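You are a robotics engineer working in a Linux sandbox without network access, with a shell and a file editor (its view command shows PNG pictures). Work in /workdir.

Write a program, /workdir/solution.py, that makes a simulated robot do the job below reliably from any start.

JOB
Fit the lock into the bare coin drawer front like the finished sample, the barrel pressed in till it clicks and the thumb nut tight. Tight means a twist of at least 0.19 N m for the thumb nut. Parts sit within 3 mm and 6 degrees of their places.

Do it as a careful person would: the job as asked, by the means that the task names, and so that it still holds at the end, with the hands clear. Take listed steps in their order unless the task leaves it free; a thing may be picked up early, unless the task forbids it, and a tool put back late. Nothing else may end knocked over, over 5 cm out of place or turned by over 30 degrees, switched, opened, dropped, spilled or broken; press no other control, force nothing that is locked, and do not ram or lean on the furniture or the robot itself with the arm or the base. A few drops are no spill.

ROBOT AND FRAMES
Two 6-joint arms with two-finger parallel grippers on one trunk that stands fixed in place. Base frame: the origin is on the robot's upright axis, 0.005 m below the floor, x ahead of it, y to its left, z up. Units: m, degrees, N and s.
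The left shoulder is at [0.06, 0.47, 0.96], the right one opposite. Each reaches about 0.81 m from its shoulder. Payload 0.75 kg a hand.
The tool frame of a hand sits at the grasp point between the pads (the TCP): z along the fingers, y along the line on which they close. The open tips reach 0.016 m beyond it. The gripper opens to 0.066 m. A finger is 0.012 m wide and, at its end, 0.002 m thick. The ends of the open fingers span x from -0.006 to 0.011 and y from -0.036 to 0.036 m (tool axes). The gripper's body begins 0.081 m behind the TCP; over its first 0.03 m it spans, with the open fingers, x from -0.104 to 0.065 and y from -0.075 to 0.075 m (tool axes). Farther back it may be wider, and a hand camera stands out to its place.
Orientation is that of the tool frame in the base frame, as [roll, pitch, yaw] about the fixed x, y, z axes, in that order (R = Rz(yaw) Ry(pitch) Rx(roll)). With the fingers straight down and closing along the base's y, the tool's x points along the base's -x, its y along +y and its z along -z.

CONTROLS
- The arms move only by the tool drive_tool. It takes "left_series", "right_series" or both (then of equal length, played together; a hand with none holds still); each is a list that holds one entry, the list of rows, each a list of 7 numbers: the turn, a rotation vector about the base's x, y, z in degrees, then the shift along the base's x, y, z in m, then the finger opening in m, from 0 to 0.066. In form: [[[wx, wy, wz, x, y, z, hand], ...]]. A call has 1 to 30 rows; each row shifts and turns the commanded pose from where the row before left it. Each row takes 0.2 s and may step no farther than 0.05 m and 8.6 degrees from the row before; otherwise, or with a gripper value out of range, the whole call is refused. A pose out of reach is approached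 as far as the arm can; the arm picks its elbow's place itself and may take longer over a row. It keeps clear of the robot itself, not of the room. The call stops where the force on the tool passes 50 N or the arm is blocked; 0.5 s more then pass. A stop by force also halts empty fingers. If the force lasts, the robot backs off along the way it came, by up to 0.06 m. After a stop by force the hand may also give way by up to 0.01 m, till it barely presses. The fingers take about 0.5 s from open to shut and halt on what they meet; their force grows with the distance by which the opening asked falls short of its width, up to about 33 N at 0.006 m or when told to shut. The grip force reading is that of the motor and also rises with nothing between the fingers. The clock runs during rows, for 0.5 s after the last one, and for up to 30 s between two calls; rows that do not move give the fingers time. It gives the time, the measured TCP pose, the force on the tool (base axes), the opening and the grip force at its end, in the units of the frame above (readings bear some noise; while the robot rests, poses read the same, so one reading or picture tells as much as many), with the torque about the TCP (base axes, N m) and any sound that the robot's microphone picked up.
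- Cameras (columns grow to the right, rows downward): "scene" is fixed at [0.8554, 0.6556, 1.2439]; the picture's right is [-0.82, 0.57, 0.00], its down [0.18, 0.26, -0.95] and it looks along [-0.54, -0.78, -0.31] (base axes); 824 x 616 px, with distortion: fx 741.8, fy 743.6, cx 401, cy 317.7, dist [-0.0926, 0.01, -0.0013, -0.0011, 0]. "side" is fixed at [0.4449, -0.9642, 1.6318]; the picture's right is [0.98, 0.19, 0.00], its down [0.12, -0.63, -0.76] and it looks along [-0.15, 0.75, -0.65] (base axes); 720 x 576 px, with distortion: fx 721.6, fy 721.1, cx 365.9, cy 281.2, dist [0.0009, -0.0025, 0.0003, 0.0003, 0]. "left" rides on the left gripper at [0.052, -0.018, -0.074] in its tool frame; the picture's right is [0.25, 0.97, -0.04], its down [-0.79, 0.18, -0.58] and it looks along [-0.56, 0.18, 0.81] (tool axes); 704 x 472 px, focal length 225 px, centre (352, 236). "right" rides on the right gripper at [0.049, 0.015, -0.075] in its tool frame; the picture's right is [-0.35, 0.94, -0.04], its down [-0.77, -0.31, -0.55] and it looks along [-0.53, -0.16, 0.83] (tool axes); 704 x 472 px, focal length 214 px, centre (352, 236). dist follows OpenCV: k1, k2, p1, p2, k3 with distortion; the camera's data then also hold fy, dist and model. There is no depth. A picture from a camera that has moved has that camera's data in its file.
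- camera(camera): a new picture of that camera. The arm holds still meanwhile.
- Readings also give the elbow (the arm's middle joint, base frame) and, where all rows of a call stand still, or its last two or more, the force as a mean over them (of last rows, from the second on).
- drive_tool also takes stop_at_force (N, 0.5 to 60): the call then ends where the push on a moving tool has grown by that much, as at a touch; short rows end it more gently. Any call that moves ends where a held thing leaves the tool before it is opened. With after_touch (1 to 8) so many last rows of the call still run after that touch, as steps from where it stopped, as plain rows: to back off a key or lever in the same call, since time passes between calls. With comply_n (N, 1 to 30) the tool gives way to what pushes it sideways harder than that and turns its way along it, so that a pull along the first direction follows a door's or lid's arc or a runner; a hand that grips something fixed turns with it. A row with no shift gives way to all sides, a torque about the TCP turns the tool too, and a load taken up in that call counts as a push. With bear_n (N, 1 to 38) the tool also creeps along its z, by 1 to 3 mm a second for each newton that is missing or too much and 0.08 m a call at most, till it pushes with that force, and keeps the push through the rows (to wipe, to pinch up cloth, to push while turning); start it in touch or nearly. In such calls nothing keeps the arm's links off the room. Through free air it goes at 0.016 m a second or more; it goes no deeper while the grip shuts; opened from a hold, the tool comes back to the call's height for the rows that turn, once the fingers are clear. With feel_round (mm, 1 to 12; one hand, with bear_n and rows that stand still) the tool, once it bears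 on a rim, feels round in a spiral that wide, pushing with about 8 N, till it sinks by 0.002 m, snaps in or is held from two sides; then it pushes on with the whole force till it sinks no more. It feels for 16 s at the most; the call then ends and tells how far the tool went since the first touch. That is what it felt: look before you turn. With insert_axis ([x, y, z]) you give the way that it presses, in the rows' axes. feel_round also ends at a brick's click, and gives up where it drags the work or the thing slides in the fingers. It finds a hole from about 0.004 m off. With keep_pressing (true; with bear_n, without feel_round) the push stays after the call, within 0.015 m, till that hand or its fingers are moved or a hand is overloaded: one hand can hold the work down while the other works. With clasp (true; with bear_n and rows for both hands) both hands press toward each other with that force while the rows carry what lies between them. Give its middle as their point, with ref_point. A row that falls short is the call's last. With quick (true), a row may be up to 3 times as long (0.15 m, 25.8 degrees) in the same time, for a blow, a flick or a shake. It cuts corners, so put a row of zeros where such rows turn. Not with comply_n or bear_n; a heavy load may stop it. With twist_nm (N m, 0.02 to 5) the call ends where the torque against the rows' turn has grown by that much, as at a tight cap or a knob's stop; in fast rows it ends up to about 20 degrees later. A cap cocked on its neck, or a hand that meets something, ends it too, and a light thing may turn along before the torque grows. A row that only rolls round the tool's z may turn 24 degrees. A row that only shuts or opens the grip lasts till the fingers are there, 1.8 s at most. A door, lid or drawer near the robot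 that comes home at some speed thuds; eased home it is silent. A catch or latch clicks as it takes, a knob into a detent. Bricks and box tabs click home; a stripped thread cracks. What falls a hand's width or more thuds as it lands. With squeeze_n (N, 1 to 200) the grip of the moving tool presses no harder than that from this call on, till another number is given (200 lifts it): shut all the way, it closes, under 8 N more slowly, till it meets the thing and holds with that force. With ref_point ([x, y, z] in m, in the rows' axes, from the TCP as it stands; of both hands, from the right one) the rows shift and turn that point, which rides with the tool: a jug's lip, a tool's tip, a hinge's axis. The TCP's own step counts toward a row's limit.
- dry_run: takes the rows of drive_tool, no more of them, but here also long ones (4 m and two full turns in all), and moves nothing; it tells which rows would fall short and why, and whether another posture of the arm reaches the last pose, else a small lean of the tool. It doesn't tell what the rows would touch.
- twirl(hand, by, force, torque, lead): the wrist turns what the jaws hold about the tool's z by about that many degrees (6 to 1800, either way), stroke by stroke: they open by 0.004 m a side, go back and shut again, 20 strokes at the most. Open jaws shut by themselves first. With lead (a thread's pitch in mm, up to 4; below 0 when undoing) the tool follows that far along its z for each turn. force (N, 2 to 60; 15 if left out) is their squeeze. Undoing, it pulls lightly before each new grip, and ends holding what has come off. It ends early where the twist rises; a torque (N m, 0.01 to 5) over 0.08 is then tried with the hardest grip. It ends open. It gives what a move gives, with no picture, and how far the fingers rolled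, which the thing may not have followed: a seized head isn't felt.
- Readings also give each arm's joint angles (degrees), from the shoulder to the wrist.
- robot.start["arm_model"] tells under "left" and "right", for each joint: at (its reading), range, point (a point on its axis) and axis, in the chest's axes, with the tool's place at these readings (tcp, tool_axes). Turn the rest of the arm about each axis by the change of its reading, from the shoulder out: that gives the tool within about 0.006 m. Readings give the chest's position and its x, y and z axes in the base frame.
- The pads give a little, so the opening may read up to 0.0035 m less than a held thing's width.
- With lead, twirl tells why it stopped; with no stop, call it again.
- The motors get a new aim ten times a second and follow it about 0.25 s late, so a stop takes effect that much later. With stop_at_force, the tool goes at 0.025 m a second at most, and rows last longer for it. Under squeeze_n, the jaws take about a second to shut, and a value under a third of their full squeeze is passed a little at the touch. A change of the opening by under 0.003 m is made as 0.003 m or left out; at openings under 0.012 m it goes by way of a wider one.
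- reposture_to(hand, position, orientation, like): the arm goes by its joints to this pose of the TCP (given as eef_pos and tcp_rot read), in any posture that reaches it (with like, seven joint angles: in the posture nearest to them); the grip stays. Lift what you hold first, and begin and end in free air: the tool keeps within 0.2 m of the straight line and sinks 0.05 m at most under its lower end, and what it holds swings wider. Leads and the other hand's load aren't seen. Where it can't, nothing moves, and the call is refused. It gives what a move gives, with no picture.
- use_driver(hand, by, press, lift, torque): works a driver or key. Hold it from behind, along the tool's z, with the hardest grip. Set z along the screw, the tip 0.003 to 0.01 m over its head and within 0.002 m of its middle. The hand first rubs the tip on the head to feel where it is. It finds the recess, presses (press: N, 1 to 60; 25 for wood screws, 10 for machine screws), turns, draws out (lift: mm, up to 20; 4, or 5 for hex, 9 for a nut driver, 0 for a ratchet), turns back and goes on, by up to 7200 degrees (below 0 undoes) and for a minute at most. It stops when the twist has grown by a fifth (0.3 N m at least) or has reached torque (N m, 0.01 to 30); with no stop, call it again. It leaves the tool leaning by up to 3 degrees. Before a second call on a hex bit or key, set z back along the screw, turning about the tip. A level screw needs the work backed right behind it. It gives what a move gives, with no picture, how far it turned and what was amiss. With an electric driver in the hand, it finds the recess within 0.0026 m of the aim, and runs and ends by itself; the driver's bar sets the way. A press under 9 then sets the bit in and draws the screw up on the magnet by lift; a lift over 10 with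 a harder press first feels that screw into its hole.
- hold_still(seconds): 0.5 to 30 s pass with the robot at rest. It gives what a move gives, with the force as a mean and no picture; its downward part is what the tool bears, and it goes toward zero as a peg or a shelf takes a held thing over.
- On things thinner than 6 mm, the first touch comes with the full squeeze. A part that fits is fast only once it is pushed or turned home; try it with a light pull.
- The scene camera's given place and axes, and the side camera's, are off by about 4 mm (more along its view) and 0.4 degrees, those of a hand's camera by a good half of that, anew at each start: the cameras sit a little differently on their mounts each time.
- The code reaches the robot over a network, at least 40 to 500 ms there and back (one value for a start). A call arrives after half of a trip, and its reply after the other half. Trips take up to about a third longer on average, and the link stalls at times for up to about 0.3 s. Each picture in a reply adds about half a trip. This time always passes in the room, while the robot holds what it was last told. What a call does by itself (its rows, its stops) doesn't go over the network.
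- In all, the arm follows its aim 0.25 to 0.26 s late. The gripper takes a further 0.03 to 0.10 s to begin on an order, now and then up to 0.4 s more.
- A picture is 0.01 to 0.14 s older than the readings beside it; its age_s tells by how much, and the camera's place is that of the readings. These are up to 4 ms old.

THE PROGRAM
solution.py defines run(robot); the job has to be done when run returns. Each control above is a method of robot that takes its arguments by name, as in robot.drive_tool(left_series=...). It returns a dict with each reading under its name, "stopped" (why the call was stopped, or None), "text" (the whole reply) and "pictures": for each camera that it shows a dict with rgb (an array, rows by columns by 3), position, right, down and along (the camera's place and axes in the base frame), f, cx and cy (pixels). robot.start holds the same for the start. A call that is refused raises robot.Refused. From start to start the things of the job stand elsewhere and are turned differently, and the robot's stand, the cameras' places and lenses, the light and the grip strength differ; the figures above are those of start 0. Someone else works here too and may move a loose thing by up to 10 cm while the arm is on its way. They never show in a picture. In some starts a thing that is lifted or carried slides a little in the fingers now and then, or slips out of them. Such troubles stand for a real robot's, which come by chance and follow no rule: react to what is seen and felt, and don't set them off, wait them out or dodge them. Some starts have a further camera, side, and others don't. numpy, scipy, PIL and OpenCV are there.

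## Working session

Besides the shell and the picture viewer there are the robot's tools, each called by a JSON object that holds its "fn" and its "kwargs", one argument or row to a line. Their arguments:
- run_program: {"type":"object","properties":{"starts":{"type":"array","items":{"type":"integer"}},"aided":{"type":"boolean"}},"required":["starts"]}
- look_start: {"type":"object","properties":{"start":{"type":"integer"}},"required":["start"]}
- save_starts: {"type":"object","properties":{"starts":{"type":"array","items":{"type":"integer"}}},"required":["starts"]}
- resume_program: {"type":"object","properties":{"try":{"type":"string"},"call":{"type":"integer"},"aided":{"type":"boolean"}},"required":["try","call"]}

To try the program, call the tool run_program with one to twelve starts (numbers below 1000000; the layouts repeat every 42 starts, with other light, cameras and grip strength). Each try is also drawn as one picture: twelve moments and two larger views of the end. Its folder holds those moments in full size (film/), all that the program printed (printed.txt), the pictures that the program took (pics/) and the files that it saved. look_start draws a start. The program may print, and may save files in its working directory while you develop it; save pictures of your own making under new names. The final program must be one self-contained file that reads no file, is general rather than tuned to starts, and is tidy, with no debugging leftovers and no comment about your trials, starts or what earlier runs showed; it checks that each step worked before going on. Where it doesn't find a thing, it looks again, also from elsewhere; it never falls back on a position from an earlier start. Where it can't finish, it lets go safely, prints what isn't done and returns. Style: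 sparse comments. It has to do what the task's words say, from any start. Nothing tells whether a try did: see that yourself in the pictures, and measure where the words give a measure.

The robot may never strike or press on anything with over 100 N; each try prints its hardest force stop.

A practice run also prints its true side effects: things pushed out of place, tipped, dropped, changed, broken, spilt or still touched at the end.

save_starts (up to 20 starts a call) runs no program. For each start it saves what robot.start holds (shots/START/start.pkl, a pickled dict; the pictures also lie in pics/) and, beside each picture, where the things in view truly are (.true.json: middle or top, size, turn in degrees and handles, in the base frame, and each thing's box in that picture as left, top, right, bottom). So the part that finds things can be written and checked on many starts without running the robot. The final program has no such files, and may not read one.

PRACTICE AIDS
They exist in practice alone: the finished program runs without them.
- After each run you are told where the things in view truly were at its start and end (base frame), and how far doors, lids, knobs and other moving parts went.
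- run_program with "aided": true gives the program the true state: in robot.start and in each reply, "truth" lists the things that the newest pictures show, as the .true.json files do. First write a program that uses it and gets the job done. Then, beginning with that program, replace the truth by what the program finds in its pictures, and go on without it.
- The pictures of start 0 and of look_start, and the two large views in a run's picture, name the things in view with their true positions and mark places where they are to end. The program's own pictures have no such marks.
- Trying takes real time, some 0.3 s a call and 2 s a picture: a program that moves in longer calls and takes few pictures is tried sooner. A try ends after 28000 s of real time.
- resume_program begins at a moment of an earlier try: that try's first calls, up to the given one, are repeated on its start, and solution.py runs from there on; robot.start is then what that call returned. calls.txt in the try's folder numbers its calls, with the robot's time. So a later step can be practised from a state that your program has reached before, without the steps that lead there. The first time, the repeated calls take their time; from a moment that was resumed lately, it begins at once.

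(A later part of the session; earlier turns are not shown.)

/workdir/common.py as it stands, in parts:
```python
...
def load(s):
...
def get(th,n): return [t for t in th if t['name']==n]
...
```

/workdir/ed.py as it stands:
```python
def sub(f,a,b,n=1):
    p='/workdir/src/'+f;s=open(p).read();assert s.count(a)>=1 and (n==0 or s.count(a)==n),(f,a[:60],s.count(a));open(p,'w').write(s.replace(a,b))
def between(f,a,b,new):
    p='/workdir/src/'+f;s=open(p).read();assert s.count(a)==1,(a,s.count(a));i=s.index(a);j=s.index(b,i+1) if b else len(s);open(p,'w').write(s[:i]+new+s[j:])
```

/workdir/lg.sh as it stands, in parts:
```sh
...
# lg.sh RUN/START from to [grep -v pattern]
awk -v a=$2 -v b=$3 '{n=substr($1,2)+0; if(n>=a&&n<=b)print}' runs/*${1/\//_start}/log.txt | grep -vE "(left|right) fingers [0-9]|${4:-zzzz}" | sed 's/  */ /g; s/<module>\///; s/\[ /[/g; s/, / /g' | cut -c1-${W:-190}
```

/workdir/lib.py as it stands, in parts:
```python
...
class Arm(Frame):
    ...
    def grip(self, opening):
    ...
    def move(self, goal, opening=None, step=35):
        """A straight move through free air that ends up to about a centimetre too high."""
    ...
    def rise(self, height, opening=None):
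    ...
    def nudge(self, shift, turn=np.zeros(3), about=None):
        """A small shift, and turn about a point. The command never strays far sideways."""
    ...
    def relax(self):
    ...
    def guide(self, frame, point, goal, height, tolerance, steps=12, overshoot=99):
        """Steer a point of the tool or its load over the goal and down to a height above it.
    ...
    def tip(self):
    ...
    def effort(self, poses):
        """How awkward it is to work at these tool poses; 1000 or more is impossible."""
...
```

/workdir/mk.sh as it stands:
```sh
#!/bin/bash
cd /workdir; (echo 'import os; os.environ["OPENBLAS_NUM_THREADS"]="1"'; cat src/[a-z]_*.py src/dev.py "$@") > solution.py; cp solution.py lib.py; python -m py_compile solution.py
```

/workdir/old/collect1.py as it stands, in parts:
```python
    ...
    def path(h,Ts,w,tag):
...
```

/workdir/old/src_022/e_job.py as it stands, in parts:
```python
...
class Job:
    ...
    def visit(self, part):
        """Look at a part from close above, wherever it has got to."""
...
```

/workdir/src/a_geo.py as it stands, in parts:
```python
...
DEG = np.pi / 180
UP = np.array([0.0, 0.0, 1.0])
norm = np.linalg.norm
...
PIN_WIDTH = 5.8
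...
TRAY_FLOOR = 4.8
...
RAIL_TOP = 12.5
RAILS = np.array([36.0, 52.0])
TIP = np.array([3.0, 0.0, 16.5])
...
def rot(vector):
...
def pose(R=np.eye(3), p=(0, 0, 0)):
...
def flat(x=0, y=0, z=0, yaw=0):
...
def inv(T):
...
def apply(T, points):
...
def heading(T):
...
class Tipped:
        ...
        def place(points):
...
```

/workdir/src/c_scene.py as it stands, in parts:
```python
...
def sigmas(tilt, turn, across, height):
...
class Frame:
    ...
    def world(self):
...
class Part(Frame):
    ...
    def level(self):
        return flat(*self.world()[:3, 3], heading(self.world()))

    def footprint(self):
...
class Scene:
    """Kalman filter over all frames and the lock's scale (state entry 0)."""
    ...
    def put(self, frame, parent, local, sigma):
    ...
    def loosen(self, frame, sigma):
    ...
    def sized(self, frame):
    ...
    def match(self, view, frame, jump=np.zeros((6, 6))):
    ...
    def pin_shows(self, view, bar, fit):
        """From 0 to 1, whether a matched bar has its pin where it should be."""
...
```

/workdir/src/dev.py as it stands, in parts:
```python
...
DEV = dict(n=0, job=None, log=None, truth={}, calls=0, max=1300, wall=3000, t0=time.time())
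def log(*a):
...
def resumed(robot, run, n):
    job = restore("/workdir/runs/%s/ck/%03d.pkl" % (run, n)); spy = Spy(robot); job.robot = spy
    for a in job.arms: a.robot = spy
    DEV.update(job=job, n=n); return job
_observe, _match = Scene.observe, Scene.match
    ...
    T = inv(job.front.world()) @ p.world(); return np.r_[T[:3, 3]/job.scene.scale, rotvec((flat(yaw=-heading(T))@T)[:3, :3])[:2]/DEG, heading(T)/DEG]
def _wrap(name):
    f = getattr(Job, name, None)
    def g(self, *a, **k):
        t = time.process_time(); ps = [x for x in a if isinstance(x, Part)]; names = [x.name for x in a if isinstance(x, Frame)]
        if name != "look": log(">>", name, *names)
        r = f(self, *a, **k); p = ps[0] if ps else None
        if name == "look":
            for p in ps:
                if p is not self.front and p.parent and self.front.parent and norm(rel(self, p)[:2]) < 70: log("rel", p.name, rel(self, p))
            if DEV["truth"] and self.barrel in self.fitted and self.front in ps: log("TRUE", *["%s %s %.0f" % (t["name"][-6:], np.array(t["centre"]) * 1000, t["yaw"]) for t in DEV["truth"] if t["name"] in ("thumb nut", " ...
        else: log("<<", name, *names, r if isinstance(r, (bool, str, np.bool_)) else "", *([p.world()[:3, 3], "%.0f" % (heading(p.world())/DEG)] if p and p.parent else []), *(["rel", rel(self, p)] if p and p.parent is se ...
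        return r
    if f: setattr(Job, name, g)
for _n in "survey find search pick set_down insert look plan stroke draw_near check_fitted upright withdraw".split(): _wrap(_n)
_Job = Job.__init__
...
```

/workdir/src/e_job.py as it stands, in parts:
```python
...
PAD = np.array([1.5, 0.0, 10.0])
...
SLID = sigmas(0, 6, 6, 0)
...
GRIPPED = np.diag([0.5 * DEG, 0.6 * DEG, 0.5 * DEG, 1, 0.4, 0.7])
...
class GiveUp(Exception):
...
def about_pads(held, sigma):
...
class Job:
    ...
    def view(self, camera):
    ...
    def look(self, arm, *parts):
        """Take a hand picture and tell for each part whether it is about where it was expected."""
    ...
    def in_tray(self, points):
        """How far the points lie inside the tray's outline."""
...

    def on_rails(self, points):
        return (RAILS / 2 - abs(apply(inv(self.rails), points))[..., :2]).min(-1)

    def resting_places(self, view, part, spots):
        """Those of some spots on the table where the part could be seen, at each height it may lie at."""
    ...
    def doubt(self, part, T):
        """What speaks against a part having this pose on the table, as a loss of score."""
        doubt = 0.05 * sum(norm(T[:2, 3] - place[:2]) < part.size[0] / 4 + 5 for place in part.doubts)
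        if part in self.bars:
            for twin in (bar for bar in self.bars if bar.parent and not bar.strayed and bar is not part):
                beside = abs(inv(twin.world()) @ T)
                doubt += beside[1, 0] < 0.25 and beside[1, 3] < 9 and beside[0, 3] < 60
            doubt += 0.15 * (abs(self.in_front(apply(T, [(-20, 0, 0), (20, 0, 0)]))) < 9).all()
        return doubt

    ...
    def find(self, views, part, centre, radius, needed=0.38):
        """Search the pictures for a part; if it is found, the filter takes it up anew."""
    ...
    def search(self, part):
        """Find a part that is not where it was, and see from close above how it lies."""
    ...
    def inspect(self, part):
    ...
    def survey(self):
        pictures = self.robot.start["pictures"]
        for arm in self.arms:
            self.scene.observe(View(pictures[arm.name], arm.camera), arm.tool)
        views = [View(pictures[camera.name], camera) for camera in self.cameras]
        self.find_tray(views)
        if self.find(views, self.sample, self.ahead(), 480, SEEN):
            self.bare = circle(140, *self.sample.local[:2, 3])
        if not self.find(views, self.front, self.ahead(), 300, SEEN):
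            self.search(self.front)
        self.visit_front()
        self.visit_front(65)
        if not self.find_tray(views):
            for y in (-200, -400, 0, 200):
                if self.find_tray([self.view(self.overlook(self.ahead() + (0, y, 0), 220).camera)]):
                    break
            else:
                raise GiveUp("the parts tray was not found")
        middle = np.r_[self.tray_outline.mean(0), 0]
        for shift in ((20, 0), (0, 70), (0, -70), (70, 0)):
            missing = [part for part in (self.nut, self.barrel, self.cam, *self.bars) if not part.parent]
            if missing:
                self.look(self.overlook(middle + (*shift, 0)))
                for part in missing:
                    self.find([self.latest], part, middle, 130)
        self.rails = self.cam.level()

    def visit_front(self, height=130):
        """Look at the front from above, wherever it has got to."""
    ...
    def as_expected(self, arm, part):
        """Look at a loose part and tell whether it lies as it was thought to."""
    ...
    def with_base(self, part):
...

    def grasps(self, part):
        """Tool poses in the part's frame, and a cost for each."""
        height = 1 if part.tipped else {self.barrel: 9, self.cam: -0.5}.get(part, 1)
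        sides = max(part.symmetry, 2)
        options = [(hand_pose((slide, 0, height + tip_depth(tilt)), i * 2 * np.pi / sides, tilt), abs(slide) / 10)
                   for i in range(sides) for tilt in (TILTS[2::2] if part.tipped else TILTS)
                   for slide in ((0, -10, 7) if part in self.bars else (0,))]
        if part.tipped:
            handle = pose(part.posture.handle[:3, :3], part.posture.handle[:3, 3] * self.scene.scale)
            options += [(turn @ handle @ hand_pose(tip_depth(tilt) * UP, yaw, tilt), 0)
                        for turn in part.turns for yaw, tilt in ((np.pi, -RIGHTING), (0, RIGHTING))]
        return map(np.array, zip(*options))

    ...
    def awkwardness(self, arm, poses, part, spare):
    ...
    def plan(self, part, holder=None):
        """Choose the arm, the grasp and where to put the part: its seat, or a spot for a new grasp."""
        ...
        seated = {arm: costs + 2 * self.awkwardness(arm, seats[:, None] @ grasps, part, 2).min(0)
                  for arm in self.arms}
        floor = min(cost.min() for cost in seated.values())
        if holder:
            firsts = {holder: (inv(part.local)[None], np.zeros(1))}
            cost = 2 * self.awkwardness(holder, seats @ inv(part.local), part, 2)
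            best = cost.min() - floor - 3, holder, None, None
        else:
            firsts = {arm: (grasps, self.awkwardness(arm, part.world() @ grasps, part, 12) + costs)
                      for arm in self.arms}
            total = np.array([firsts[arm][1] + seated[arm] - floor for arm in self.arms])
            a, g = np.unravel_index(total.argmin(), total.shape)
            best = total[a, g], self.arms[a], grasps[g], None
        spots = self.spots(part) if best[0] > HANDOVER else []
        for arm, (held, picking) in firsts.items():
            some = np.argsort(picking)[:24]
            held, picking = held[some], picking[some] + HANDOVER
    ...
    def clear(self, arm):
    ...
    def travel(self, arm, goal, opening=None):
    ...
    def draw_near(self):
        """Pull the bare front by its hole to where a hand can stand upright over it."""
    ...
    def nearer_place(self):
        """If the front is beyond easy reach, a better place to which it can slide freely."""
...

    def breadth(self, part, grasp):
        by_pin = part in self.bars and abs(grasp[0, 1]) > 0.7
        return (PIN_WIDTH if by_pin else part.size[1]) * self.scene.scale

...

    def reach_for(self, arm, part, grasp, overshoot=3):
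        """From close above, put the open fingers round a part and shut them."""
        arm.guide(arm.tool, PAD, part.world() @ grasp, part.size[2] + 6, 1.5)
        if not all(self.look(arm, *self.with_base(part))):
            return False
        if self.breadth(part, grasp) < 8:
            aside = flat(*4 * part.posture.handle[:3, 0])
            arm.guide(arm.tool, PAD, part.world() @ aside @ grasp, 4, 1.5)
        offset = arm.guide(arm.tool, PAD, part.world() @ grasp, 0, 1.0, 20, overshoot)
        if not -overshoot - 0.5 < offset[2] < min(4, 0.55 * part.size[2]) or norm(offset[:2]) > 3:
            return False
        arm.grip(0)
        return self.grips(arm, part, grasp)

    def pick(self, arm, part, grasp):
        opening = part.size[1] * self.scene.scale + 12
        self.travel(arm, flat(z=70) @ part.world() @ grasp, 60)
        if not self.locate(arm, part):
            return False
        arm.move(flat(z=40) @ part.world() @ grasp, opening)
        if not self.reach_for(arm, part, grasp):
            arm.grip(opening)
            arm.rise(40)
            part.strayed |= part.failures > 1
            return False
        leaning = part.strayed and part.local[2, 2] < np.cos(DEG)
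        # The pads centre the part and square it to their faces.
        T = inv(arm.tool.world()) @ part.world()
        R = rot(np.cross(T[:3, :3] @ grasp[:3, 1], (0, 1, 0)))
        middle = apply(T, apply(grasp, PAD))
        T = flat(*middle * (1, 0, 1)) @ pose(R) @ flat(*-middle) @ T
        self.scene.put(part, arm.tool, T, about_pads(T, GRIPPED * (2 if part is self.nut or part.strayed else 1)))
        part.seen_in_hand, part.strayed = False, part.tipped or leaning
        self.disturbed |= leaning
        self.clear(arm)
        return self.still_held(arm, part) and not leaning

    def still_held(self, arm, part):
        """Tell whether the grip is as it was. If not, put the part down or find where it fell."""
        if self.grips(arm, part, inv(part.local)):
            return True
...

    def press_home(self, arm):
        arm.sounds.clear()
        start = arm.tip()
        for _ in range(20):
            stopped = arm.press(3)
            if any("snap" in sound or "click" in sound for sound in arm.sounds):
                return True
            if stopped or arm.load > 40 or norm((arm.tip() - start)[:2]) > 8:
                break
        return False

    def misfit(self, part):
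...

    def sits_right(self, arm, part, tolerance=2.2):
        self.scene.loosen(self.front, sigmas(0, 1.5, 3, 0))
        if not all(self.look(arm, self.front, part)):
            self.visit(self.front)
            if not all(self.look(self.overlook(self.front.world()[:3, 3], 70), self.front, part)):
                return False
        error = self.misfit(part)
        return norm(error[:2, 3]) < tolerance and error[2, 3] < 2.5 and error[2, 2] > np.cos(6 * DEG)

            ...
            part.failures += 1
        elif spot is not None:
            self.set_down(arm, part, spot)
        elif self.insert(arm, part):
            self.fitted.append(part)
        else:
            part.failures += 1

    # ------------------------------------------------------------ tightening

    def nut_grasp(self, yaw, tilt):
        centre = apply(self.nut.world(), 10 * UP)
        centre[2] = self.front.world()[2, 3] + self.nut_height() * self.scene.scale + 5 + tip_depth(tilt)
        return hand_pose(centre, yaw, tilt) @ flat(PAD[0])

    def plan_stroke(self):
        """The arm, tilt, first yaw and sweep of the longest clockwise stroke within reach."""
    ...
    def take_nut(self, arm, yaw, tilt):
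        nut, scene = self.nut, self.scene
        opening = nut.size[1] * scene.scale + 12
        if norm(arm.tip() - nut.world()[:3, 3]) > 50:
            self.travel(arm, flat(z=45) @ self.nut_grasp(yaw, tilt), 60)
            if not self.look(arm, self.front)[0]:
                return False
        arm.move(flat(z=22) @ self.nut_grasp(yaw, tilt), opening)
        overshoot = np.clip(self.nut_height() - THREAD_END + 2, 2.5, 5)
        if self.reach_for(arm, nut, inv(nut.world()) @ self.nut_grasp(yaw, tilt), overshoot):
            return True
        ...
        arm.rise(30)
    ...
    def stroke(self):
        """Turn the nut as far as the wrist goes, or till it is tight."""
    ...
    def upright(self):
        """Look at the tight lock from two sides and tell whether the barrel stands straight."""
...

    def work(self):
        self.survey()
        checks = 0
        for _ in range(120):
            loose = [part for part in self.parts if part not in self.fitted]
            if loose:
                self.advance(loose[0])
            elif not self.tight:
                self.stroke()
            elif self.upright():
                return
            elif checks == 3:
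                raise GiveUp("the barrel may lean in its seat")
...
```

```bash
cd /workdir && cat > /tmp/e2.py <<'E'
import sys; sys.path.insert(0,'/workdir')
from ed import *
sub('a_geo.py',"RAILS = np.array([36.0, 52.0])","RAILS = np.array([38.0, 56.0])")
sub('e_job.py','''    def on_rails(self, points):
''','''    def on_rails(self, points):
        if self.rails is None:
            return np.full(np.shape(points)[:-1], -999.0)
''')
sub('e_job.py','''        self.rails = self.cam.level()
''','''        if self.cam.parent:
            self.rails = self.cam.level()
''')
sub('e_job.py','''    def grasps(self, part):
        """Tool poses in the part's frame, and a cost for each."""''','''    def grasps(self, part):
        """Tool poses in the part's frame, and a cost for each."""''')
sub('e_job.py',"for slide in ((0, -10, 7) if part in self.bars else (0,))]\n        if part.tipped:","for slide in slides]\n        if part.tipped and not part.propped:")
sub('e_job.py',"        sides = max(part.symmetry, 2)\n","""        sides = max(part.symmetry, 2)
        slides = (0, -10, 7) if part in self.bars else (0,)
        if part.propped and part.size[0] > 50:
            slides = range(-24, 25, 8)
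""")
sub('e_job.py',"self.awkwardness(arm, part.world() @ grasps, part, 12) + costs)","self.awkwardness(arm, part.level() @ grasps, part, 12) + costs)")
between('e_job.py','    def breadth(self, part, grasp):','    def press_home(self, arm):','''    def reach_for(self, arm, part, grasp, overshoot=3):
        """From close above, put the open fingers round a part and shut them."""
        by_pin = part in self.bars and abs(grasp[0, 1]) > 0.7
        aside = flat(*4.5 * part.posture.handle[:3, 0]) if by_pin else np.eye(4)
        arm.guide(arm.tool, PAD, part.level() @ aside @ grasp, part.size[2] + 6, 1.5)
        if not all(self.look(arm, *self.with_base(part))):
            return False
        offset = arm.guide(arm.tool, PAD, part.level() @ aside @ grasp, 0, 1.0, 20, overshoot)
        allowed = 8 if part.tipped or part.propped else min(4, 0.55 * part.size[2])
        if not -overshoot - 0.5 < offset[2] < allowed or norm(offset[:2]) > 3 + 2 * by_pin:
            return False
        if by_pin:
            arm.relax()
            arm.guide(arm.tool, PAD, part.level() @ grasp, offset[2] + 2, 1.2, 6)
        arm.grip(0)
        self.held_width = arm.width
        shortfall = (PIN_WIDTH if by_pin else part.size[1]) * self.scene.scale - arm.width
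        return arm.width > 2 and -1 < shortfall < 4.5 + 3 * part.propped

    def pick(self, arm, part, grasp):
        opening = part.size[1] * self.scene.scale + 12
        self.travel(arm, flat(z=70) @ part.level() @ grasp, 60)
        if not self.as_expected(arm, part):
            return False
        arm.move(flat(z=40) @ part.level() @ grasp, opening)
        if not self.reach_for(arm, part, grasp):
            arm.grip(opening)
            arm.rise(40)
            part.strayed = True
            part.doubts.append(part.world()[:3, 3])
            return False
        # The pads centre the part and square it to their faces.
        T = inv(arm.tool.world()) @ part.world()
        R = rot(np.cross(T[:3, :3] @ grasp[:3, 1], (0, 1, 0)))
        middle = apply(T, apply(grasp, PAD))
        T = flat(*middle * (1, 0, 1)) @ pose(R) @ flat(*-middle) @ T
        self.scene.put(part, arm.tool, T, about_pads(T, GRIPPED * (2 if part is self.nut else 1)))
        part.seen_in_hand, part.doubts = False, []
        self.clear(arm)
        return self.still_held(arm, part)

    def still_held(self, arm, part):
        """Tell whether the grip is as it was. If not, put the part down or note where it fell."""
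        if arm.width > max(self.held_width - 3, 1.5):
            return True
        arm.grip(0)
        if arm.width > 1.5:
            spot = self.free_spot(arm, part)
            arm.rise(20)
            self.travel(arm, flat(z=85) @ spot @ inv(part.local))
            arm.guide(part, np.zeros(3), spot, 32, 3)
            for _ in range(16):
                if arm.load > arm.TOUCH or arm.width < 1.5 or arm.nudge(-4 * UP):
                    break
            self.let_go(arm, part, self.table, 0)
        self.scene.put(part, self.table, flat(*arm.tip()[:2]), SLID)
        self.disturbed = True
        for other in self.loose():
            other.strayed |= norm(other.world()[:2, 3] - arm.tip()[:2]) < 60
        self.clear(arm)
        return False

    def free_spot(self, arm, part):
        spots = self.spots(part)
        poses = spots @ inv(part.local)
        cost = norm(poses[:, :2, 3] - arm.tip()[:2], axis=1) / 50 + 4 * (self.in_tray(spots[:, :3, 3]) < 0)
        some = np.argsort(cost + arm.effort(poses))[:200]
        return spots[some[(cost[some] + self.awkwardness(arm, poses[some], part, 12)).argmin()]]

    def let_go(self, arm, part, parent, height):
        """Release a part that is expected to settle level at a height over its new parent."""
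        arm.relax()
        arm.grip(max(arm.width + 6, 13))
        T = inv(parent.world()) @ part.world()
        self.scene.put(part, parent, flat(*T[:2, 3], height, heading(T)), sigmas(0.3, 1.5, 1, 0.3))
        part.strayed, part.propped = part.tipped or part.propped, False
        arm.rise(30)

    def set_down(self, arm, part, spot=None):
        spot = self.free_spot(arm, part) if spot is None else spot
        self.travel(arm, flat(z=60) @ spot @ inv(part.local))
        if self.still_held(arm, part):
            self.look(arm, part)
            arm.guide(part, np.zeros(3), spot, -8, 2.0, 16)
            if self.still_held(arm, part):
                self.let_go(arm, part, self.table, TRAY_FLOOR * (self.in_tray(spot[:3, 3]) > 0))
                arm.rise(35, 60)
                if not part.strayed:
                    self.as_expected(arm, part)

    def lay_flat(self, part):
        """Move a part that may rest on something to a free spot."""
        grasps, costs = self.grasps(part)
        costs = costs + len(part.doubts) * self.scene.rng.random(len(costs))
        total = np.array([costs + self.awkwardness(arm, part.level() @ grasps, part, 12) for arm in self.arms])
        a, g = np.unravel_index(total.argmin(), total.shape)
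        if self.pick(self.arms[a], part, grasps[g]):
            self.set_down(self.arms[a], part)

    def insert(self, arm, part):
        """Bring a held part into its seat, let go and tell whether it sits right."""
        scene, origin = self.scene, np.zeros(3)
        seats = self.seats(part)
        choice = self.awkwardness(arm, seats @ inv(part.local), part, 2).argmin()
        if part.tipped:
            self.set_down(arm, part, seats[choice])
            return False

        def seat():
            return self.seats(part)[choice]

        def offset():
            scene.loosen(self.front, sigmas(0, 0.3, 0.5, 0))
            self.look(arm, self.front, part)
            return (part.world() - seat())[:3, 3]

        def lower(height, tolerance, steps):
            arm.guide(part, origin, shift @ seat(), height, tolerance, steps)
            return self.still_held(arm, part)
        self.travel(arm, flat(z=self.table.local[2, 3] + 68 - seat()[2, 3]) @ seat() @ inv(part.local))
        if not self.still_held(arm, part):
            return False
        if not self.look(arm, self.front, part)[0]:
            self.front.strayed = not self.find([self.latest] + [self.view(camera) for camera in self.cameras],
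                                               self.front, self.front.world()[:3, 3], 130)
            return False
        entry, deep = {self.barrel: (8, 6.5), self.cam: (10, 3.5), self.nut: (9, 3)}.get(part, (5, 3))
        for attempt in range(3 + part.failures // 2):
            shift = flat(*scene.rng.normal(size=2) * 0.12 * attempt)
            for _ in range(2):
                if not lower(entry + 6, 0.6, 8):
                    return False
                if norm(offset()[:2] - shift[:2, 3]) < 1.2:
                    break
            if not (lower(entry + 5, 0.45, 5) and lower(-3, 0.5, 14)):
                return False
            rest = offset()
            if part is self.barrel:
                if (rest[2] < deep or norm(rest[:2]) < 1.2 + 0.1 * attempt) and self.press_home(arm):
                    break
            elif rest[2] < deep:
                break
            arm.relax()
            arm.rise(entry + 12 - (part.world() - seat())[2, 3])
        else:
            part.propped = self.disturbed = True
            return False
        self.let_go(arm, part, self.front, (inv(self.front.world()) @ seat())[2, 3])
        arm.rise(15, 60)
        return self.sits_right(arm, part) or part is self.barrel

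''')
between('e_job.py','    def sits_right(self, arm, part, tolerance=2.2):','    # ------------------------------------------------------------ tightening','''    def in_place(self, part, tolerance):
        """Whether a part that was just seen has the pose that it is to end in."""
        error = self.misfit(part)
        if part in self.bars and self.scene.pin_shows(self.latest, part, self.scene.match(self.latest, part)) < 0.15:
            part.strayed = True
        return (not part.strayed and norm(error[:2, 3]) < tolerance and error[2, 3] < 2.5
                and error[2, 2] > np.cos(6 * DEG))

    def sits_right(self, arm, part, tolerance=2.2):
        """Check a part on the front, if need be with a second look."""
        self.scene.loosen(self.front, sigmas(0, 1.5, 3, 0))
        for height in (None, 65):
            arm = self.visit_front(height) if height else arm
            part.strayed = not all(self.look(arm, self.front, part))
            if self.in_place(part, tolerance):
                return True
        return False

    def check_fitted(self):
        """See whether the topmost fitted parts are still in place."""
        self.disturbed = False
        top = self.fitted[-1:] if self.cam in self.fitted else self.fitted[1:]
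        arm = self.visit_front(80)
        for part in top if self.turns < 2 else ():
            if not self.sits_right(arm, part, 1.8 if part in self.bars else 5):
                self.fitted.remove(part)
                self.turns = 0.0

    def loose(self):
        return [part for part in self.parts if part not in self.fitted]

    def carried(self):
        return next(((arm, part) for arm, part in product(self.arms, self.parts) if part.parent is arm.tool),
                    (None, None))

    def advance(self, part):
        """Take the next step toward fitting a part."""
        if not self.pulls and not self.fitted:
            self.bare = np.r_[self.bare, apply(self.scene.sized(self.front), self.front.footprint())[:, :2]]
        far = not self.fitted and self.pulls < 4 and self.nearer_place() is not None
        arm, held = self.carried()
        if held and (far or self.disturbed or self.front.strayed):
            return self.set_down(arm, held)
        if self.front.strayed:
            return self.visit_front()
        if part.failures > 20:
            raise GiveUp(f"the {part.name} would not go into its place")
        if part.strayed or not part.parent:
            return self.search(part)
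        if part.propped:
            part.failures += 1
            return self.lay_flat(part)
        if self.disturbed:
            return self.check_fitted()
        if far:
            return self.draw_near()
        arm, grasp, spot = self.plan(part, arm)
        if not held and not self.pick(arm, part, grasp):
            part.failures += 1
        elif spot is not None:
            self.set_down(arm, part, spot)
        elif self.insert(arm, part):
            self.fitted.append(part)
            self.disturbed |= self.loose()[:1] == [self.cam]
        else:
            part.failures += 1

''')
sub('e_job.py',"inv(nut.world()) @ self.nut_grasp(yaw, tilt), overshoot)","inv(nut.level()) @ self.nut_grasp(yaw, tilt), overshoot)")
sub('e_job.py',"                self.visit(self.front)\n","                self.visit_front()\n")
sub('e_job.py','''        for _ in range(120):
            loose = [part for part in self.parts if part not in self.fitted]
            if loose:
                self.advance(loose[0])
''','''        for _ in range(200):
            if self.loose():
                self.advance(self.loose()[0])
''')
E
python /tmp/e2.py 2>&1 | tail -5; grep -n "visit(\|locate\|grips(\|breadth" src/*.py; python - <<'E'
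import json
print(json.load(open('/workdir/shots/14/pics/000_scene.true.json')).__class__)
t=json.load(open('/workdir/shots/14/pics/000_scene.true.json'))
t=t if isinstance(t,list) else t['things']
for x in t:
    if 'bar' in x['name'] and 'lock' in x['name']: print(x)
E
```

```text
<class 'dict'>
{'name': 'locking bar', 'centre': [0.361, -0.23, 0.874], 'size': [0.073, 0.011, 0.02], 'yaw': 99.0, 'tilt': 0, 'foot_top_z': [0.864, 0.884], 'box': [286, 331, 312, 355]}
{'name': 'locking bar', 'centre': [0.409, -0.221, 0.874], 'size': [0.073, 0.011, 0.02], 'yaw': 89.0, 'tilt': 0, 'foot_top_z': [0.864, 0.884], 'box': [263, 337, 282, 361]}
{'name': 'lock barrel', 'centre': [0.417, -0.303, 0.883], 'size': [0.019, 0.019, 0.037], 'yaw': -20.0, 'tilt': 0, 'foot_top_z': [0.864, 0.902], 'box': [246, 317, 259, 340]}
```

```bash
cd /workdir && cat > /tmp/e3.py <<'E'
import sys; sys.path.insert(0,'/workdir')
from ed import *
sub('e_job.py',"if bar.parent and not bar.strayed and bar is not part","if bar.parent and bar is not part")
sub('e_job.py','''            if not self.sits_right(arm, part, 1.8 if part in self.bars else 5):
                self.fitted.remove(part)
                self.turns = 0.0
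''','''            right = self.sits_right(arm, part, 1.8 if part in self.bars else 5)
            if part.strayed or not (right or self.turns):
                self.fitted.remove(part)
                self.turns = 0.0
''')
sub('e_job.py','''            elif self.upright():
                return
''','''            elif self.upright():
                return self.check_whole()
''')
sub('e_job.py','''    def work(self):
''','''    def check_whole(self):
        arm = self.visit_front(90)
        for part in (*self.bars, self.cam):
            if not self.sits_right(arm, part, 3):
                self.fitted.remove(part)
                raise GiveUp(f"the {part.name} does not look right")

    def work(self):
''')
sub('dev.py','''"survey find search pick''','''"survey find search inspect lay_flat check_whole pick''')
sub('dev.py','''*(["turns %.2f" % self.turns, self.tight] if name == "stroke"''','''*(["PROP%.0f" % (np.arccos(min(p.world()[2, 2], 1)) / DEG)] if p and p.propped else []), *(["TRUE", true_of(p)] if name == "search" and DEV["truth"] else []), *(["turns %.2f" % self.turns, self.tight] if name == "stroke"''')
sub('dev.py','''def _wrap(name):''','''def true_of(p):
    ts = [t for t in DEV["truth"] if t["name"] == dict(front="bare coin drawer front", barrel="lock barrel", bar="locking bar", cam="lock cam", nut="thumb nut").get(p.name)]
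    if not ts: return "none"
    t = min(ts, key=lambda t: norm(np.array(t["centre"]) * 1000 - p.world()[:3, 3]))
    return "%.0f,%.0f,%.0f y%.0f t%.0f" % (t["centre"][0] * 1000, t["centre"][1] * 1000, t["foot_top_z"][0] * 1000, t["yaw"], t["tilt"])
_pin = Scene.pin_shows
def _p(self, *a):
    r = _pin(self, *a)
    if traceback.extract_stack()[-2].name == "in_place" or traceback.extract_stack()[-3].name == "check_direction": log("   pin", traceback.extract_stack()[-3].name, "%.2f edge %.2f" % (r, a[2].score))
    return r
Scene.pin_shows = _p
def _wrap(name):''')
E
python /tmp/e3.py 2>&1 | tail -5
cat > inj.py <<'E'
# DEV: let parts fall on the way to the front, to practise recovery; stops before tightening
_travel = Job.travel
def _tr(self, arm, goal, opening=None):
    held = self.carried()[1]
    if "rng" not in DEV: DEV["rng"] = np.random.default_rng(int(time.time() * 1000) % 100000); DEV["dropped"] = []
    r = DEV["rng"]
    if held and traceback.extract_stack()[-2].name == "insert" and held.name not in DEV["dropped"]:
        DEV["dropped"].append(held.name); T = arm.tool.world(); s = r.uniform(0, 0.9); a = r.uniform(0, 2 * np.pi)
        lean = r.uniform(10, 35) * DEG
        G = pose(rot(lean * np.array([np.cos(a), np.sin(a), 0])) @ T[:3, :3], T[:3, 3] + s * (goal - T)[:3, 3] - 12 * UP)
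        arm.move(G); log("!! INJECT", held.name, "%.2f %.0f" % (s, lean / DEG)); arm.grip(arm.width + 8); arm.grip(0)
        return False
    return _travel(self, arm, goal, opening)
Job.travel = _tr
def _st(self): self.check_whole(); raise GiveUp("dev: assembled")
Job.stroke = _st
E
sed -i 's/^Scene.match=lambda.*/Scene.match=lambda *a,**k:Fit(0.5)\nScene.pin_shows=lambda *a:0.6/' fake.py; python fake.py 14 15 2>&1 | tail; ./mk.sh inj.py; python t16.py both 14 2>&1 | tail -3; sed -i 's/^    return j$/    for p in (j.front,j.sample,*j.parts): p.doubts=getattr(p,"doubts",[]);p.propped=getattr(p,"propped",False)\n    if j.rails is not None and j.rails.shape==(2,): j.rails=j.cam.level()\n    return j/' t17.py; python t17.py 022/15 103:1 176:2 231:2 235:2 237:2 2>&1 | tail
```

```text
The lock is fitted and its nut is tight.
14 423 3s Rp Ri Rp Ri Rp Ri Rp Ri Rp Ri ~x8
The lock is fitted and its nut is tight.
15 644 5s D[461. -27.]43 Rp12 Ri12 Rp6 Ri6 Rp18 Ri18 Rp36 Ri36 Rp12 Ri12 ~x18
14 [10 -7] [53 51 50]; 0.7554906809999999
103 bar True 2 tilt3 [-0.0 -0.1  4.9] 0.60 3.7s
176 bar True 2 tilt28 [-0.4  0.2  0.9] 0.62 2.8s
231 bar True 2 tilt0 [-2.9  0.5  0.1] 0.57 3.1s
235 bar True 2 tilt0 [-0.5 -0.3  0.0] 0.54 3.0s
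237 bar True 2 tilt0 [-0.4 -1.2  0.2] 0.65 3.1s
```

```bash
cd /workdir && python - <<'E' 2>&1 | tail
from ed import *
sub('c_scene.py','''        return flat(*self.world()[:3, 3], heading(self.world()))
''','''        half = self.size[2] / 2 * UP
        return flat(*apply(self.world(), half) - half, heading(self.world()))
''')
E
./mk.sh inj.py
```

```text
(no output)
```

{"fn": "run_program", "kwargs": {
  "starts": [14,5,11,19],
  "aided": true
}}

```text
start 14: the program ran to its end; ended at 220 s after 152 calls; force stops 0; side effects: cl barrel was dropped, not set down; picture: runs/023_start14/film.png
truly, at the start (base frame, m): bare coin drawer front middle [0.426, -0.097, 0.868], turned -94.0 degrees; locking bar middle [0.361, -0.23, 0.874], turned 99.0 degrees; locking bar middle [0.409, -0.221, 0.874], turned 89.0 degrees; lock cam middle [0.384, -0.362, 0.875], turned -60.0 degrees; lock barrel middle [0.417, -0.303, 0.883], turned -20.0 degrees; thumb nut middle [0.338, -0.312, 0.871], turned -113.0 degrees; green parts tray middle [0.391, -0.292, 0.867], turned -95.0 degrees; lock sample middle [0.426, 0.202, 0.887], turned -117.0 degrees; laundry token middle [0.579, -0.246, 0.866], turned 95.0 degrees; laundry token middle [0.588, -0.216, 0.866], turned -119.0 degrees; laundry token middle [0.576, -0.188, 0.866], turned 101.0 degrees; laundry token middle [0.62, -0.253, 0.866], turned -50.0 degrees; dollar coin middle [0.588, -0.147, 0.866], turned 116.0 degrees; quarter coin middle [0.609, -0.181, 0.866], turned 131.0 degrees; dollar coin middle [0.63, -0.204, 0.866], turned -87.0 degrees; coin tray middle [0.621, -0.182, 0.868], turned 85.0 degrees
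truly, at the end (base frame, m): bare coin drawer front middle [0.426, -0.097, 0.868], turned -94.0 degrees; locking bar middle [0.361, -0.23, 0.874], turned 99.0 degrees; locking bar middle [0.409, -0.221, 0.874], turned 89.0 degrees; lock cam middle [0.384, -0.362, 0.875], turned -60.0 degrees; lock barrel middle [0.461, -0.212, 0.874], turned -103.0 degrees; thumb nut middle [0.338, -0.312, 0.871], turned -113.0 degrees; green parts tray middle [0.391, -0.291, 0.867], turned -95.0 degrees; lock sample middle [0.426, 0.202, 0.887], turned -117.0 degrees; laundry token middle [0.579, -0.246, 0.866], turned 95.0 degrees; laundry token middle [0.588, -0.216, 0.866], turned -119.0 degrees; laundry token middle [0.576, -0.188, 0.866], turned 101.0 degrees; laundry token middle [0.62, -0.253, 0.866], turned -50.0 degrees; quarter coin middle [0.609, -0.181, 0.866], turned 131.0 degrees; dollar coin middle [0.588, -0.147, 0.866], turned 116.0 degrees; room key card middle [0.578, 0.127, 0.861], turned -133.0 degrees; quarter coin middle [0.651, -0.266, 0.866], turned -161.0 degrees
truly, parts that move: folding board right flap turns from 0 (shut) to 160 (open) degrees: -0 at the start, -0 to -0 on the way, -0 at the end
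Stopped: the barrel was not found. Still to do: fit the barrel, fit the bar, fit the bar, fit the cam, fit the nut, tighten the nut and check the lock

start 5: the program ran to its end; ended at 1417 s after 1055 calls; force stops 0; side effects: none; picture: runs/023_start5/film.png
truly, at the start (base frame, m): bare coin drawer front middle [0.489, 0.116, 0.859], turned -92.0 degrees; locking bar middle [0.472, -0.132, 0.865], turned -21.0 degrees; locking bar middle [0.524, -0.095, 0.865], turned 103.0 degrees; lock cam middle [0.515, -0.262, 0.866], turned -116.0 degrees; lock barrel middle [0.533, -0.198, 0.875], turned 32.0 degrees; thumb nut middle [0.475, -0.181, 0.862], turned -61.0 degrees; lock sample middle [0.481, 0.285, 0.879], turned -96.0 degrees; green parts tray middle [0.498, -0.175, 0.858], turned -83.0 degrees
truly, at the end (base frame, m): bare coin drawer front middle [0.473, 0.117, 0.859], turned -88.0 degrees; locking bar middle [0.502, 0.086, 0.873], turned -88.0 degrees; locking bar middle [0.445, 0.147, 0.873], turned 92.0 degrees; lock cam middle [0.473, 0.116, 0.877], turned 92.0 degrees; lock barrel middle [0.473, 0.117, 0.875], turned 92.0 degrees; thumb nut middle [0.473, 0.116, 0.893], turned 58.0 degrees; lock sample middle [0.481, 0.285, 0.879], turned -96.0 degrees; green parts tray middle [0.502, -0.173, 0.858], turned -83.0 degrees
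Stopped: dev: assembled. Still to do: tighten the nut and check the lock

start 11: the program ran to its end; ended at 854 s after 430 calls; force stops 0; side effects: none; picture: runs/023_start11/film.png
truly, at the start (base frame, m): bare coin drawer front middle [0.46, 0.164, 0.871], turned -78.0 degrees; locking bar middle [0.428, 0.001, 0.877], turned -139.0 degrees; locking bar middle [0.482, -0.024, 0.877], turned 8.0 degrees; lock cam middle [0.424, -0.141, 0.878], turned -104.0 degrees; lock barrel middle [0.463, -0.068, 0.886], turned 27.0 degrees; thumb nut middle [0.415, -0.072, 0.874], turned -137.0 degrees; green parts tray middle [0.436, -0.067, 0.87], turned -100.0 degrees; lock sample middle [0.485, 0.354, 0.89], turned -91.0 degrees; room key card middle [0.616, 0.221, 0.864], turned -66.0 degrees; laundry token middle [0.629, -0.036, 0.868], turned 93.0 degrees; laundry token middle [0.628, 0.018, 0.868], turned 99.0 degrees
truly, at the end (base frame, m): bare coin drawer front middle [0.458, 0.163, 0.871], turned -78.0 degrees; locking bar middle [0.499, 0.074, 0.869], turned -1.0 degrees; locking bar middle [0.482, -0.024, 0.877], turned 8.0 degrees; lock cam middle [0.424, -0.141, 0.878], turned -105.0 degrees; lock barrel middle [0.458, 0.163, 0.886], turned 12.0 degrees; thumb nut middle [0.416, -0.072, 0.874], turned -137.0 degrees; lock sample middle [0.485, 0.354, 0.89], turned -91.0 degrees; green parts tray middle [0.437, -0.067, 0.87], turned -100.0 degrees; room key card middle [0.645, 0.317, 0.864], turned 100.0 degrees; room key card middle [0.616, 0.221, 0.864], turned -66.0 degrees
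Stopped: the bar was not found. Still to do: fit the bar, fit the bar, fit the cam, fit the nut, tighten the nut and check the lock

start 19: the program ran to its end; ended at 1589 s after 1191 calls; force stops 0; side effects: none; picture: runs/023_start19/film.png
truly, at the start (base frame, m): bare coin drawer front middle [0.407, 0.121, 0.862], turned -97.0 degrees; locking bar middle [0.38, -0.125, 0.868], turned 115.0 degrees; locking bar middle [0.431, -0.123, 0.868], turned 139.0 degrees; lock cam middle [0.397, -0.246, 0.867], turned 78.0 degrees; lock barrel middle [0.445, -0.176, 0.877], turned 139.0 degrees; thumb nut middle [0.349, -0.155, 0.864], turned 98.0 degrees; green parts tray middle [0.398, -0.161, 0.859], turned -94.0 degrees; lock sample middle [0.433, 0.341, 0.882], turned -96.0 degrees; laundry token middle [0.575, -0.12, 0.858], turned 86.0 degrees; laundry token middle [0.58, -0.067, 0.858], turned 91.0 degrees; laundry token middle [0.588, -0.094, 0.858], turned -128.0 degrees; dollar coin middle [0.597, -0.034, 0.858], turned 106.0 degrees; laundry token middle [0.613, -0.132, 0.858], turned -59.0 degrees; quarter coin middle [0.612, -0.067, 0.858], turned 121.0 degrees; coin tray middle [0.623, -0.07, 0.86], turned 75.0 degrees; laundry token middle [0.612, -0.005, 0.858], turned 163.0 degrees
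truly, at the end (base frame, m): bare coin drawer front middle [0.408, 0.119, 0.862], turned -97.0 degrees; locking bar middle [0.432, 0.084, 0.876], turned -97.0 degrees; locking bar middle [0.383, 0.155, 0.876], turned 83.0 degrees; lock cam middle [0.408, 0.12, 0.881], turned -97.0 degrees; lock barrel middle [0.407, 0.12, 0.878], turned 83.0 degrees; thumb nut middle [0.407, 0.12, 0.898], turned -77.0 degrees; lock sample middle [0.433, 0.341, 0.882], turned -96.0 degrees; green parts tray middle [0.4, -0.16, 0.859], turned -94.0 degrees; room key card middle [0.629, 0.306, 0.853], turned -157.0 degrees; laundry token middle [0.575, -0.12, 0.858], turned 86.0 degrees; room key card middle [0.594, 0.143, 0.853], turned -136.0 degrees
Stopped: dev: assembled. Still to do: tighten the nut and check the lock
```

```bash
cd /workdir && cat > sm.sh <<'E'
#!/bin/bash
# sm.sh RUN/START [from to] : summary lines
awk -v a=${2:-0} -v b=${3:-99999} '{n=substr($1,2)+0; if(n>=a&&n<=b)print}' runs/*${1/\//_start}/log.txt | grep -E "<<|!!" | grep -vE "<< (plan|fit|withdraw|inspect.*True|lay_flat|survey|check_)|<< stroke.*False|<< find|4.0 degrees|heard: snap|heard: a thud|heard: thud" | sed -E 's/  */ /g; s/\[ /[/g; s/ cpu.*//; s/ t[0-9]* \[.*!!/ !!/; s/ hand out of reach, approached as far as the arm can//; s/<< //; s/ right / R /; s/ left / L /; s/(pick . [a-z]+ True).*[0-9]( TIP.*| PROP.*)?/\1/; s/ True//; s/\[[^]]*\] -?[0-9]+ rel //; s/set_down (. [a-z]+).*/down \1/; s/(pick . [a-z]+ False).*/\1/; s/stopped in row.*held thing.*/SLIP/' | cut -c1-${W:-110} | head -${N:-90} | tr '\n' ' '; echo
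E
for s in 14 11 5 19; do echo "== $s"; ./sm.sh 023/$s; done
```

```text
== 14
#21 pick R barrel False #25 search barrel [437.5 -345.0 861.9] -17 TRUE 441,-348,864 y-17 t0 #42 pick R barrel #43 !! INJECT barrel 0.56 16 #46 insert R barrel False [422.4 -205.9 857.1] 0 #50 search barrel [453.6 -218.2 861.4] 72 TIPPED1 TRUE 461,-211,864 y-103 t90 #65 pick R barrel False #70 inspect barrel False [453.8 -219.7 860.2] 71 TIPPED1 #75 inspect barrel False [454.7 -218.1 860.6] 74 #94 inspect barrel False [453.7 -219.6 861.1] 71 TIPPED1 PROP1 #102 search barrel [519.2 130.3 855.9] -134 TIPPED1 TRUE 461,-212,864 y-103 t90 #105 pick L barrel False #109 search barrel [519.5 130.8 856.1] -134 TIPPED1 TRUE 461,-212,864 y-103 t90 #112 pick L barrel False #116 inspect barrel False [516.8 132.2 856.0] 47 TIPPED1 #121 inspect barrel False [564.9 154.1 856.0] -143 TIPPED1 #130 inspect barrel False [561.2 184.6 856.0] -131 TIPPED1 #144 inspect barrel False [453.8 -219.3 860.9] 71 TIPPED1 PROP1 #149 inspect barrel False [457.3 -208.5 859.0] -97 TIPPED1 PROP24 
== 11
#28 pick R barrel #39 down R barrel #56 pick L barrel #57 !! INJECT barrel 0.26 13 #60 insert L barrel False [411.0 112.1 861.7] 0 #64 search barrel [323.4 69.2 862.0] 39 TIPPED1 TRUE 336,72,863 y-141 t90 #83 pick L barrel #93 down L barrel #93 insert L barrel False [531.2 230.3 863.2] 66 TIPPED1 #98 search barrel [526.6 222.7 863.5] 67 TRUE 531,222,863 y67 t0 #114 pick L barrel #182 insert L barrel [-0.2 0.2 4.5 -0.1 -0.0 90.3] #208 pick R bar #225 down R bar #250 pick L bar #251 !! INJECT bar 0.36 33 #255 insert L bar False [442.3 42.8 864.0] 0 #260 inspect bar False [356.8 -26.8 864.3] -100 TIPPED2 #266 search bar [457.5 39.6 874.6] -96 TIPPED1 PROP25 TRUE 456,38,858 y-94 t167 #269 pick L bar False #274 inspect bar False [605.2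 -24.0 864.2] 85 #280 search bar [456.4 40.4 873.4] -96 TIPPED1 PROP26 TRUE 456,38,858 y-94 t167 #283 pick L bar False #287 search bar [460.3 37.9 862.0] -103 PROP23 TRUE 456,38,858 y-94 t167 #291 pick R bar False #297 inspect bar False [354.6 -54.5 864.4] -101 TIPPED2 #303 search bar [460.3 38.2 874.0] -97 TIPPED1 PROP26 TRUE 456,38,858 y-94 t167 #306 pick L bar False #310 search bar [457.2 39.7 872.2] -95 TIPPED1 PROP24 TRUE 456,38,858 y-94 t167 #323 pick L bar False #336 inspect bar False [451.0 2.0 868.9] 84 PROP5 #344 search bar [460.2 38.8 866.1] 80 PROP22 TRUE 456,38,858 y-94 t167 #347 pick L bar False #351 search bar [455.2 40.6 873.1] -95 TIPPED1 PROP24 TRUE 456,38,858 y-94 t167 #364 pick L bar #373 down L bar #379 inspect bar False [603.2 -21.1 864.4] 83 #389 inspect bar False [477.8 -20.2 866.6] 4 TIPPED2 PROP6 #395 inspect bar False [495.4 75.4 864.4] 4 #400 inspect bar False [496.0 76.1 864.4] 1 PROP0 #415 inspect bar False [412.1 -142.8 877.6] 165 PROP26 #428 inspect bar False [799.3 -20.2 864.6] -108 TIPPED2 
== 5
#31 draw_near [461.6 114.0] -18 #52 pick R barrel #64 down R barrel #86 pick L barrel #87 !! INJECT barrel 0.70 16 #90 insert L barrel False [447.9 86.6 845.6] 0 #95 search barrel [503.3 -28.1 846.0] 134 TRUE 494,-12,851 y46 t0 #125 rise/move !! SLIP #127 pick L barrel False #132 search barrel [522.5 -4.6 845.2] 32 TIPPED1 TRUE 526,9,851 y-147 t90 #152 pick R barrel #161 down R barrel #169 inspect barrel False [419.0 10.1 845.7] 67 #177 search barrel [409.6 -13.1 845.5] 67 TIPPED1 TRUE 412,6,851 y-103 t90 #196 pick L barrel #206 down L barrel #206 insert L barrel False [563.8 148.1 845.4] 21 TIPPED1 #211 search barrel [556.1 145.3 845.3] 20 TRUE 555,154,851 y21 t0 #225 pick L barrel #256 insert L barrel [0.3 -0.0 4.6 0.1 0.1 0.4] #272 pick R bar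 #282 down R bar #308 pick L bar #309 !! INJECT bar 0.18 24 #313 insert L bar False [417.2 17.8 842.9] 0 #317 search bar [433.2 37.9 842.8] 158 TIPPED1 TRUE 427,42,851 y158 t90 #341 pick R bar #351 down R bar #351 insert R bar False [469.7 2.3 842.8] 22 TIPPED1 #357 search bar [474.3 -2.1 843.1] 20 TRUE 467,6,851 y21 t0 #379 rise/move !! SLIP #381 pick R bar False #386 search bar [465.2 0.9 843.7] 45 TIPPED1 TRUE 457,14,851 y45 t90 #409 pick L bar #420 down L bar #420 insert L bar False [471.4 8.4 844.0] -180 TIPPED1 #424 search bar [469.6 11.1 843.9] 179 TRUE 467,19,851 y179 t0 #448 pick L bar #586 insert L bar False [450.6 141.3 870.7] 91 PROP2 #598 down L bar #603 search bar [547.5 141.2 844.7] 91 TRUE 544,150,851 y91 t0 #620 pick L bar #678 insert L bar [31.2 27.2 12.4 0.4 -0.9 -0.0] #694 pick R bar #705 down R bar #727 pick L bar #752 insert L bar [-32.3 -27.6 12.0 -0.0 -0.0 -179.8] #776 pick R cam #786 down R cam #798 pick L cam #799 !! INJECT cam 0.42 17 #803 insert L cam False [438.9 51.1 846.0] 0 #809 search cam [440.8 41.7 854.8] 90 PROP15 TRUE 435,51,851 y1 t16 #824 pick L cam #832 down L cam #837 search cam [424.2 24.5 846.0] 113 TRUE 419,34,851 y24 t0 #856 pick L cam #887 insert L cam [0.4 0.6 23.8 -0.0 0.1 90.4] #903 pick R nut #913 down R nut #933 pick L nut #934 !! INJECT nut 0.71 23 #938 insert L nut False [455.6 66.4 845.7] 0 #942 search nut [455.0 24.7 845.7] -0 TIPPED2 TRUE 444,79,903 y-61 t22 #949 pick R nut False #954 search nut [453.7 25.3 845.3] -2 TRUE 444,79,903 y-61 t22 #977 pick L nut #1048 insert L nut [-1.4 0.6 33.7 0.0 -1.8 -112.2] 
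== 19
#23 pick R barrel #34 down R barrel #54 pick L barrel #55 !! INJECT barrel 0.55 24 #58 insert L barrel False [371.6 73.0 852.1] 0 #62 search barrel [332.8 53.7 852.0] -171 TIPPED1 TRUE 322,55,853 y99 t90 #80 pick L barrel #89 down L barrel #94 search barrel [353.4 23.5 852.2] 67 TIPPED1 TRUE 357,37,853 y-23 t90 #109 pick L barrel #119 down L barrel #119 insert L barrel False [371.1 4.5 852.0] -132 TIPPED1 #123 search barrel [380.3 13.3 852.1] -135 TRUE 381,16,853 y135 t0 #140 pick L barrel #169 insert L barrel [0.3 -0.1 4.5 0.2 0.0 90.1] #185 pick R bar #193 down R bar #214 pick L bar #215 !! INJECT bar 0.43 31 #219 insert L bar False [385.7 37.2 852.6] 0 #231 inspect bar False [394.9 62.7 860.5] -8 TIPPED1 PROP1 #237 inspect bar False [582.9 -4.9 852.4] 73 #243 inspect bar False [274.6 55.9 852.4] 84 #248 inspect bar False [439.8 90.8 862.6] -92 TIPPED2 PROP11 #253 search bar [436.3 -131.9 856.4] 135 PROP7 TRUE 431,-123,857 y139 t0 #271 pick R bar #280 down R bar #284 search bar [410.8 -167.9 857.3] 114 PROP8 TRUE 407,-160,857 y117 t0 #304 pick R bar #312 down R bar #316 search bar [409.1 -169.6 856.6] -22 TRUE 408,-160,857 y-18 t0 #337 pick R bar #347 down R bar #365 pick L bar #442 insert L bar False [435.4 79.0 875.7] -97 PROP2 #453 down L bar #458 search bar [488.1 117.9 851.4] -90 TRUE 487,119,853 y-90 t0 #481 pick L bar #590 insert L bar False [387.9 149.2 882.9] 84 PROP3 #599 down L bar #603 search bar [390.2 215.0 853.0] 159 TRUE 390,216,853 y158 t0 #620 pick L bar #638 insert L bar [31.1 27.3 12.0 -0.0 0.0 -0.1] #642 pick R bar False #647 search bar [392.2 28.8 853.2] 160 TIPPED2 TRUE 395,33,853 y160 t90 #664 pick L bar #675 down L bar #680 search bar [353.3 22.0 853.2] 134 TIPPED2 TRUE 358,24,853 y135 t90 #706 pick L bar #720 down L bar #720 insert L bar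 False [348.2 18.0 853.5] -23 TIPPED2 #724 search bar [349.7 22.2 853.5] -23 TRUE 351,22,853 y-23 t0 #740 pick L bar #786 insert L bar [-31.8 -27.4 12.0 -0.0 -0.1 -179.9] #811 pick R cam #821 down R cam #844 pick L cam #845 !! INJECT cam 0.65 15 #849 insert L cam False [388.6 83.3 852.8] 0 #853 search cam [378.8 85.9 865.6] 1 PROP2 TRUE 378,86,865 y92 t0 #867 pick L cam #876 down L cam #881 search cam [353.3 33.2 854.3] -1 TRUE 354,33,853 y90 t0 #901 pick L cam #928 insert L cam [0.1 0.3 23.8 0.0 0.0 89.9] #943 pick R nut #952 down R nut #969 pick L nut #970 !! INJECT nut 0.67 21 #974 insert L nut False [392.9 83.3 851.0] 0 #978 search nut [374.9 93.2 864.2] -0 PROP1 TRUE 369,97,865 y61 t0 #995 pick L nut #1004 down L nut #1009 search nut [362.4 35.6 850.9] -0 TRUE 357,40,853 y62 t0 #1028 pick L nut #1101 insert L nut False [414.5 116.4 909.1] 38 PROP2 #1111 down L nut #1115 search nut [434.6 200.9 850.9] -0 TRUE 429,204,853 y64 t0 #1146 pick L nut #1184 insert L nut [0.9 0.4 35.6 -0.0 -0.0 135.0] 
```

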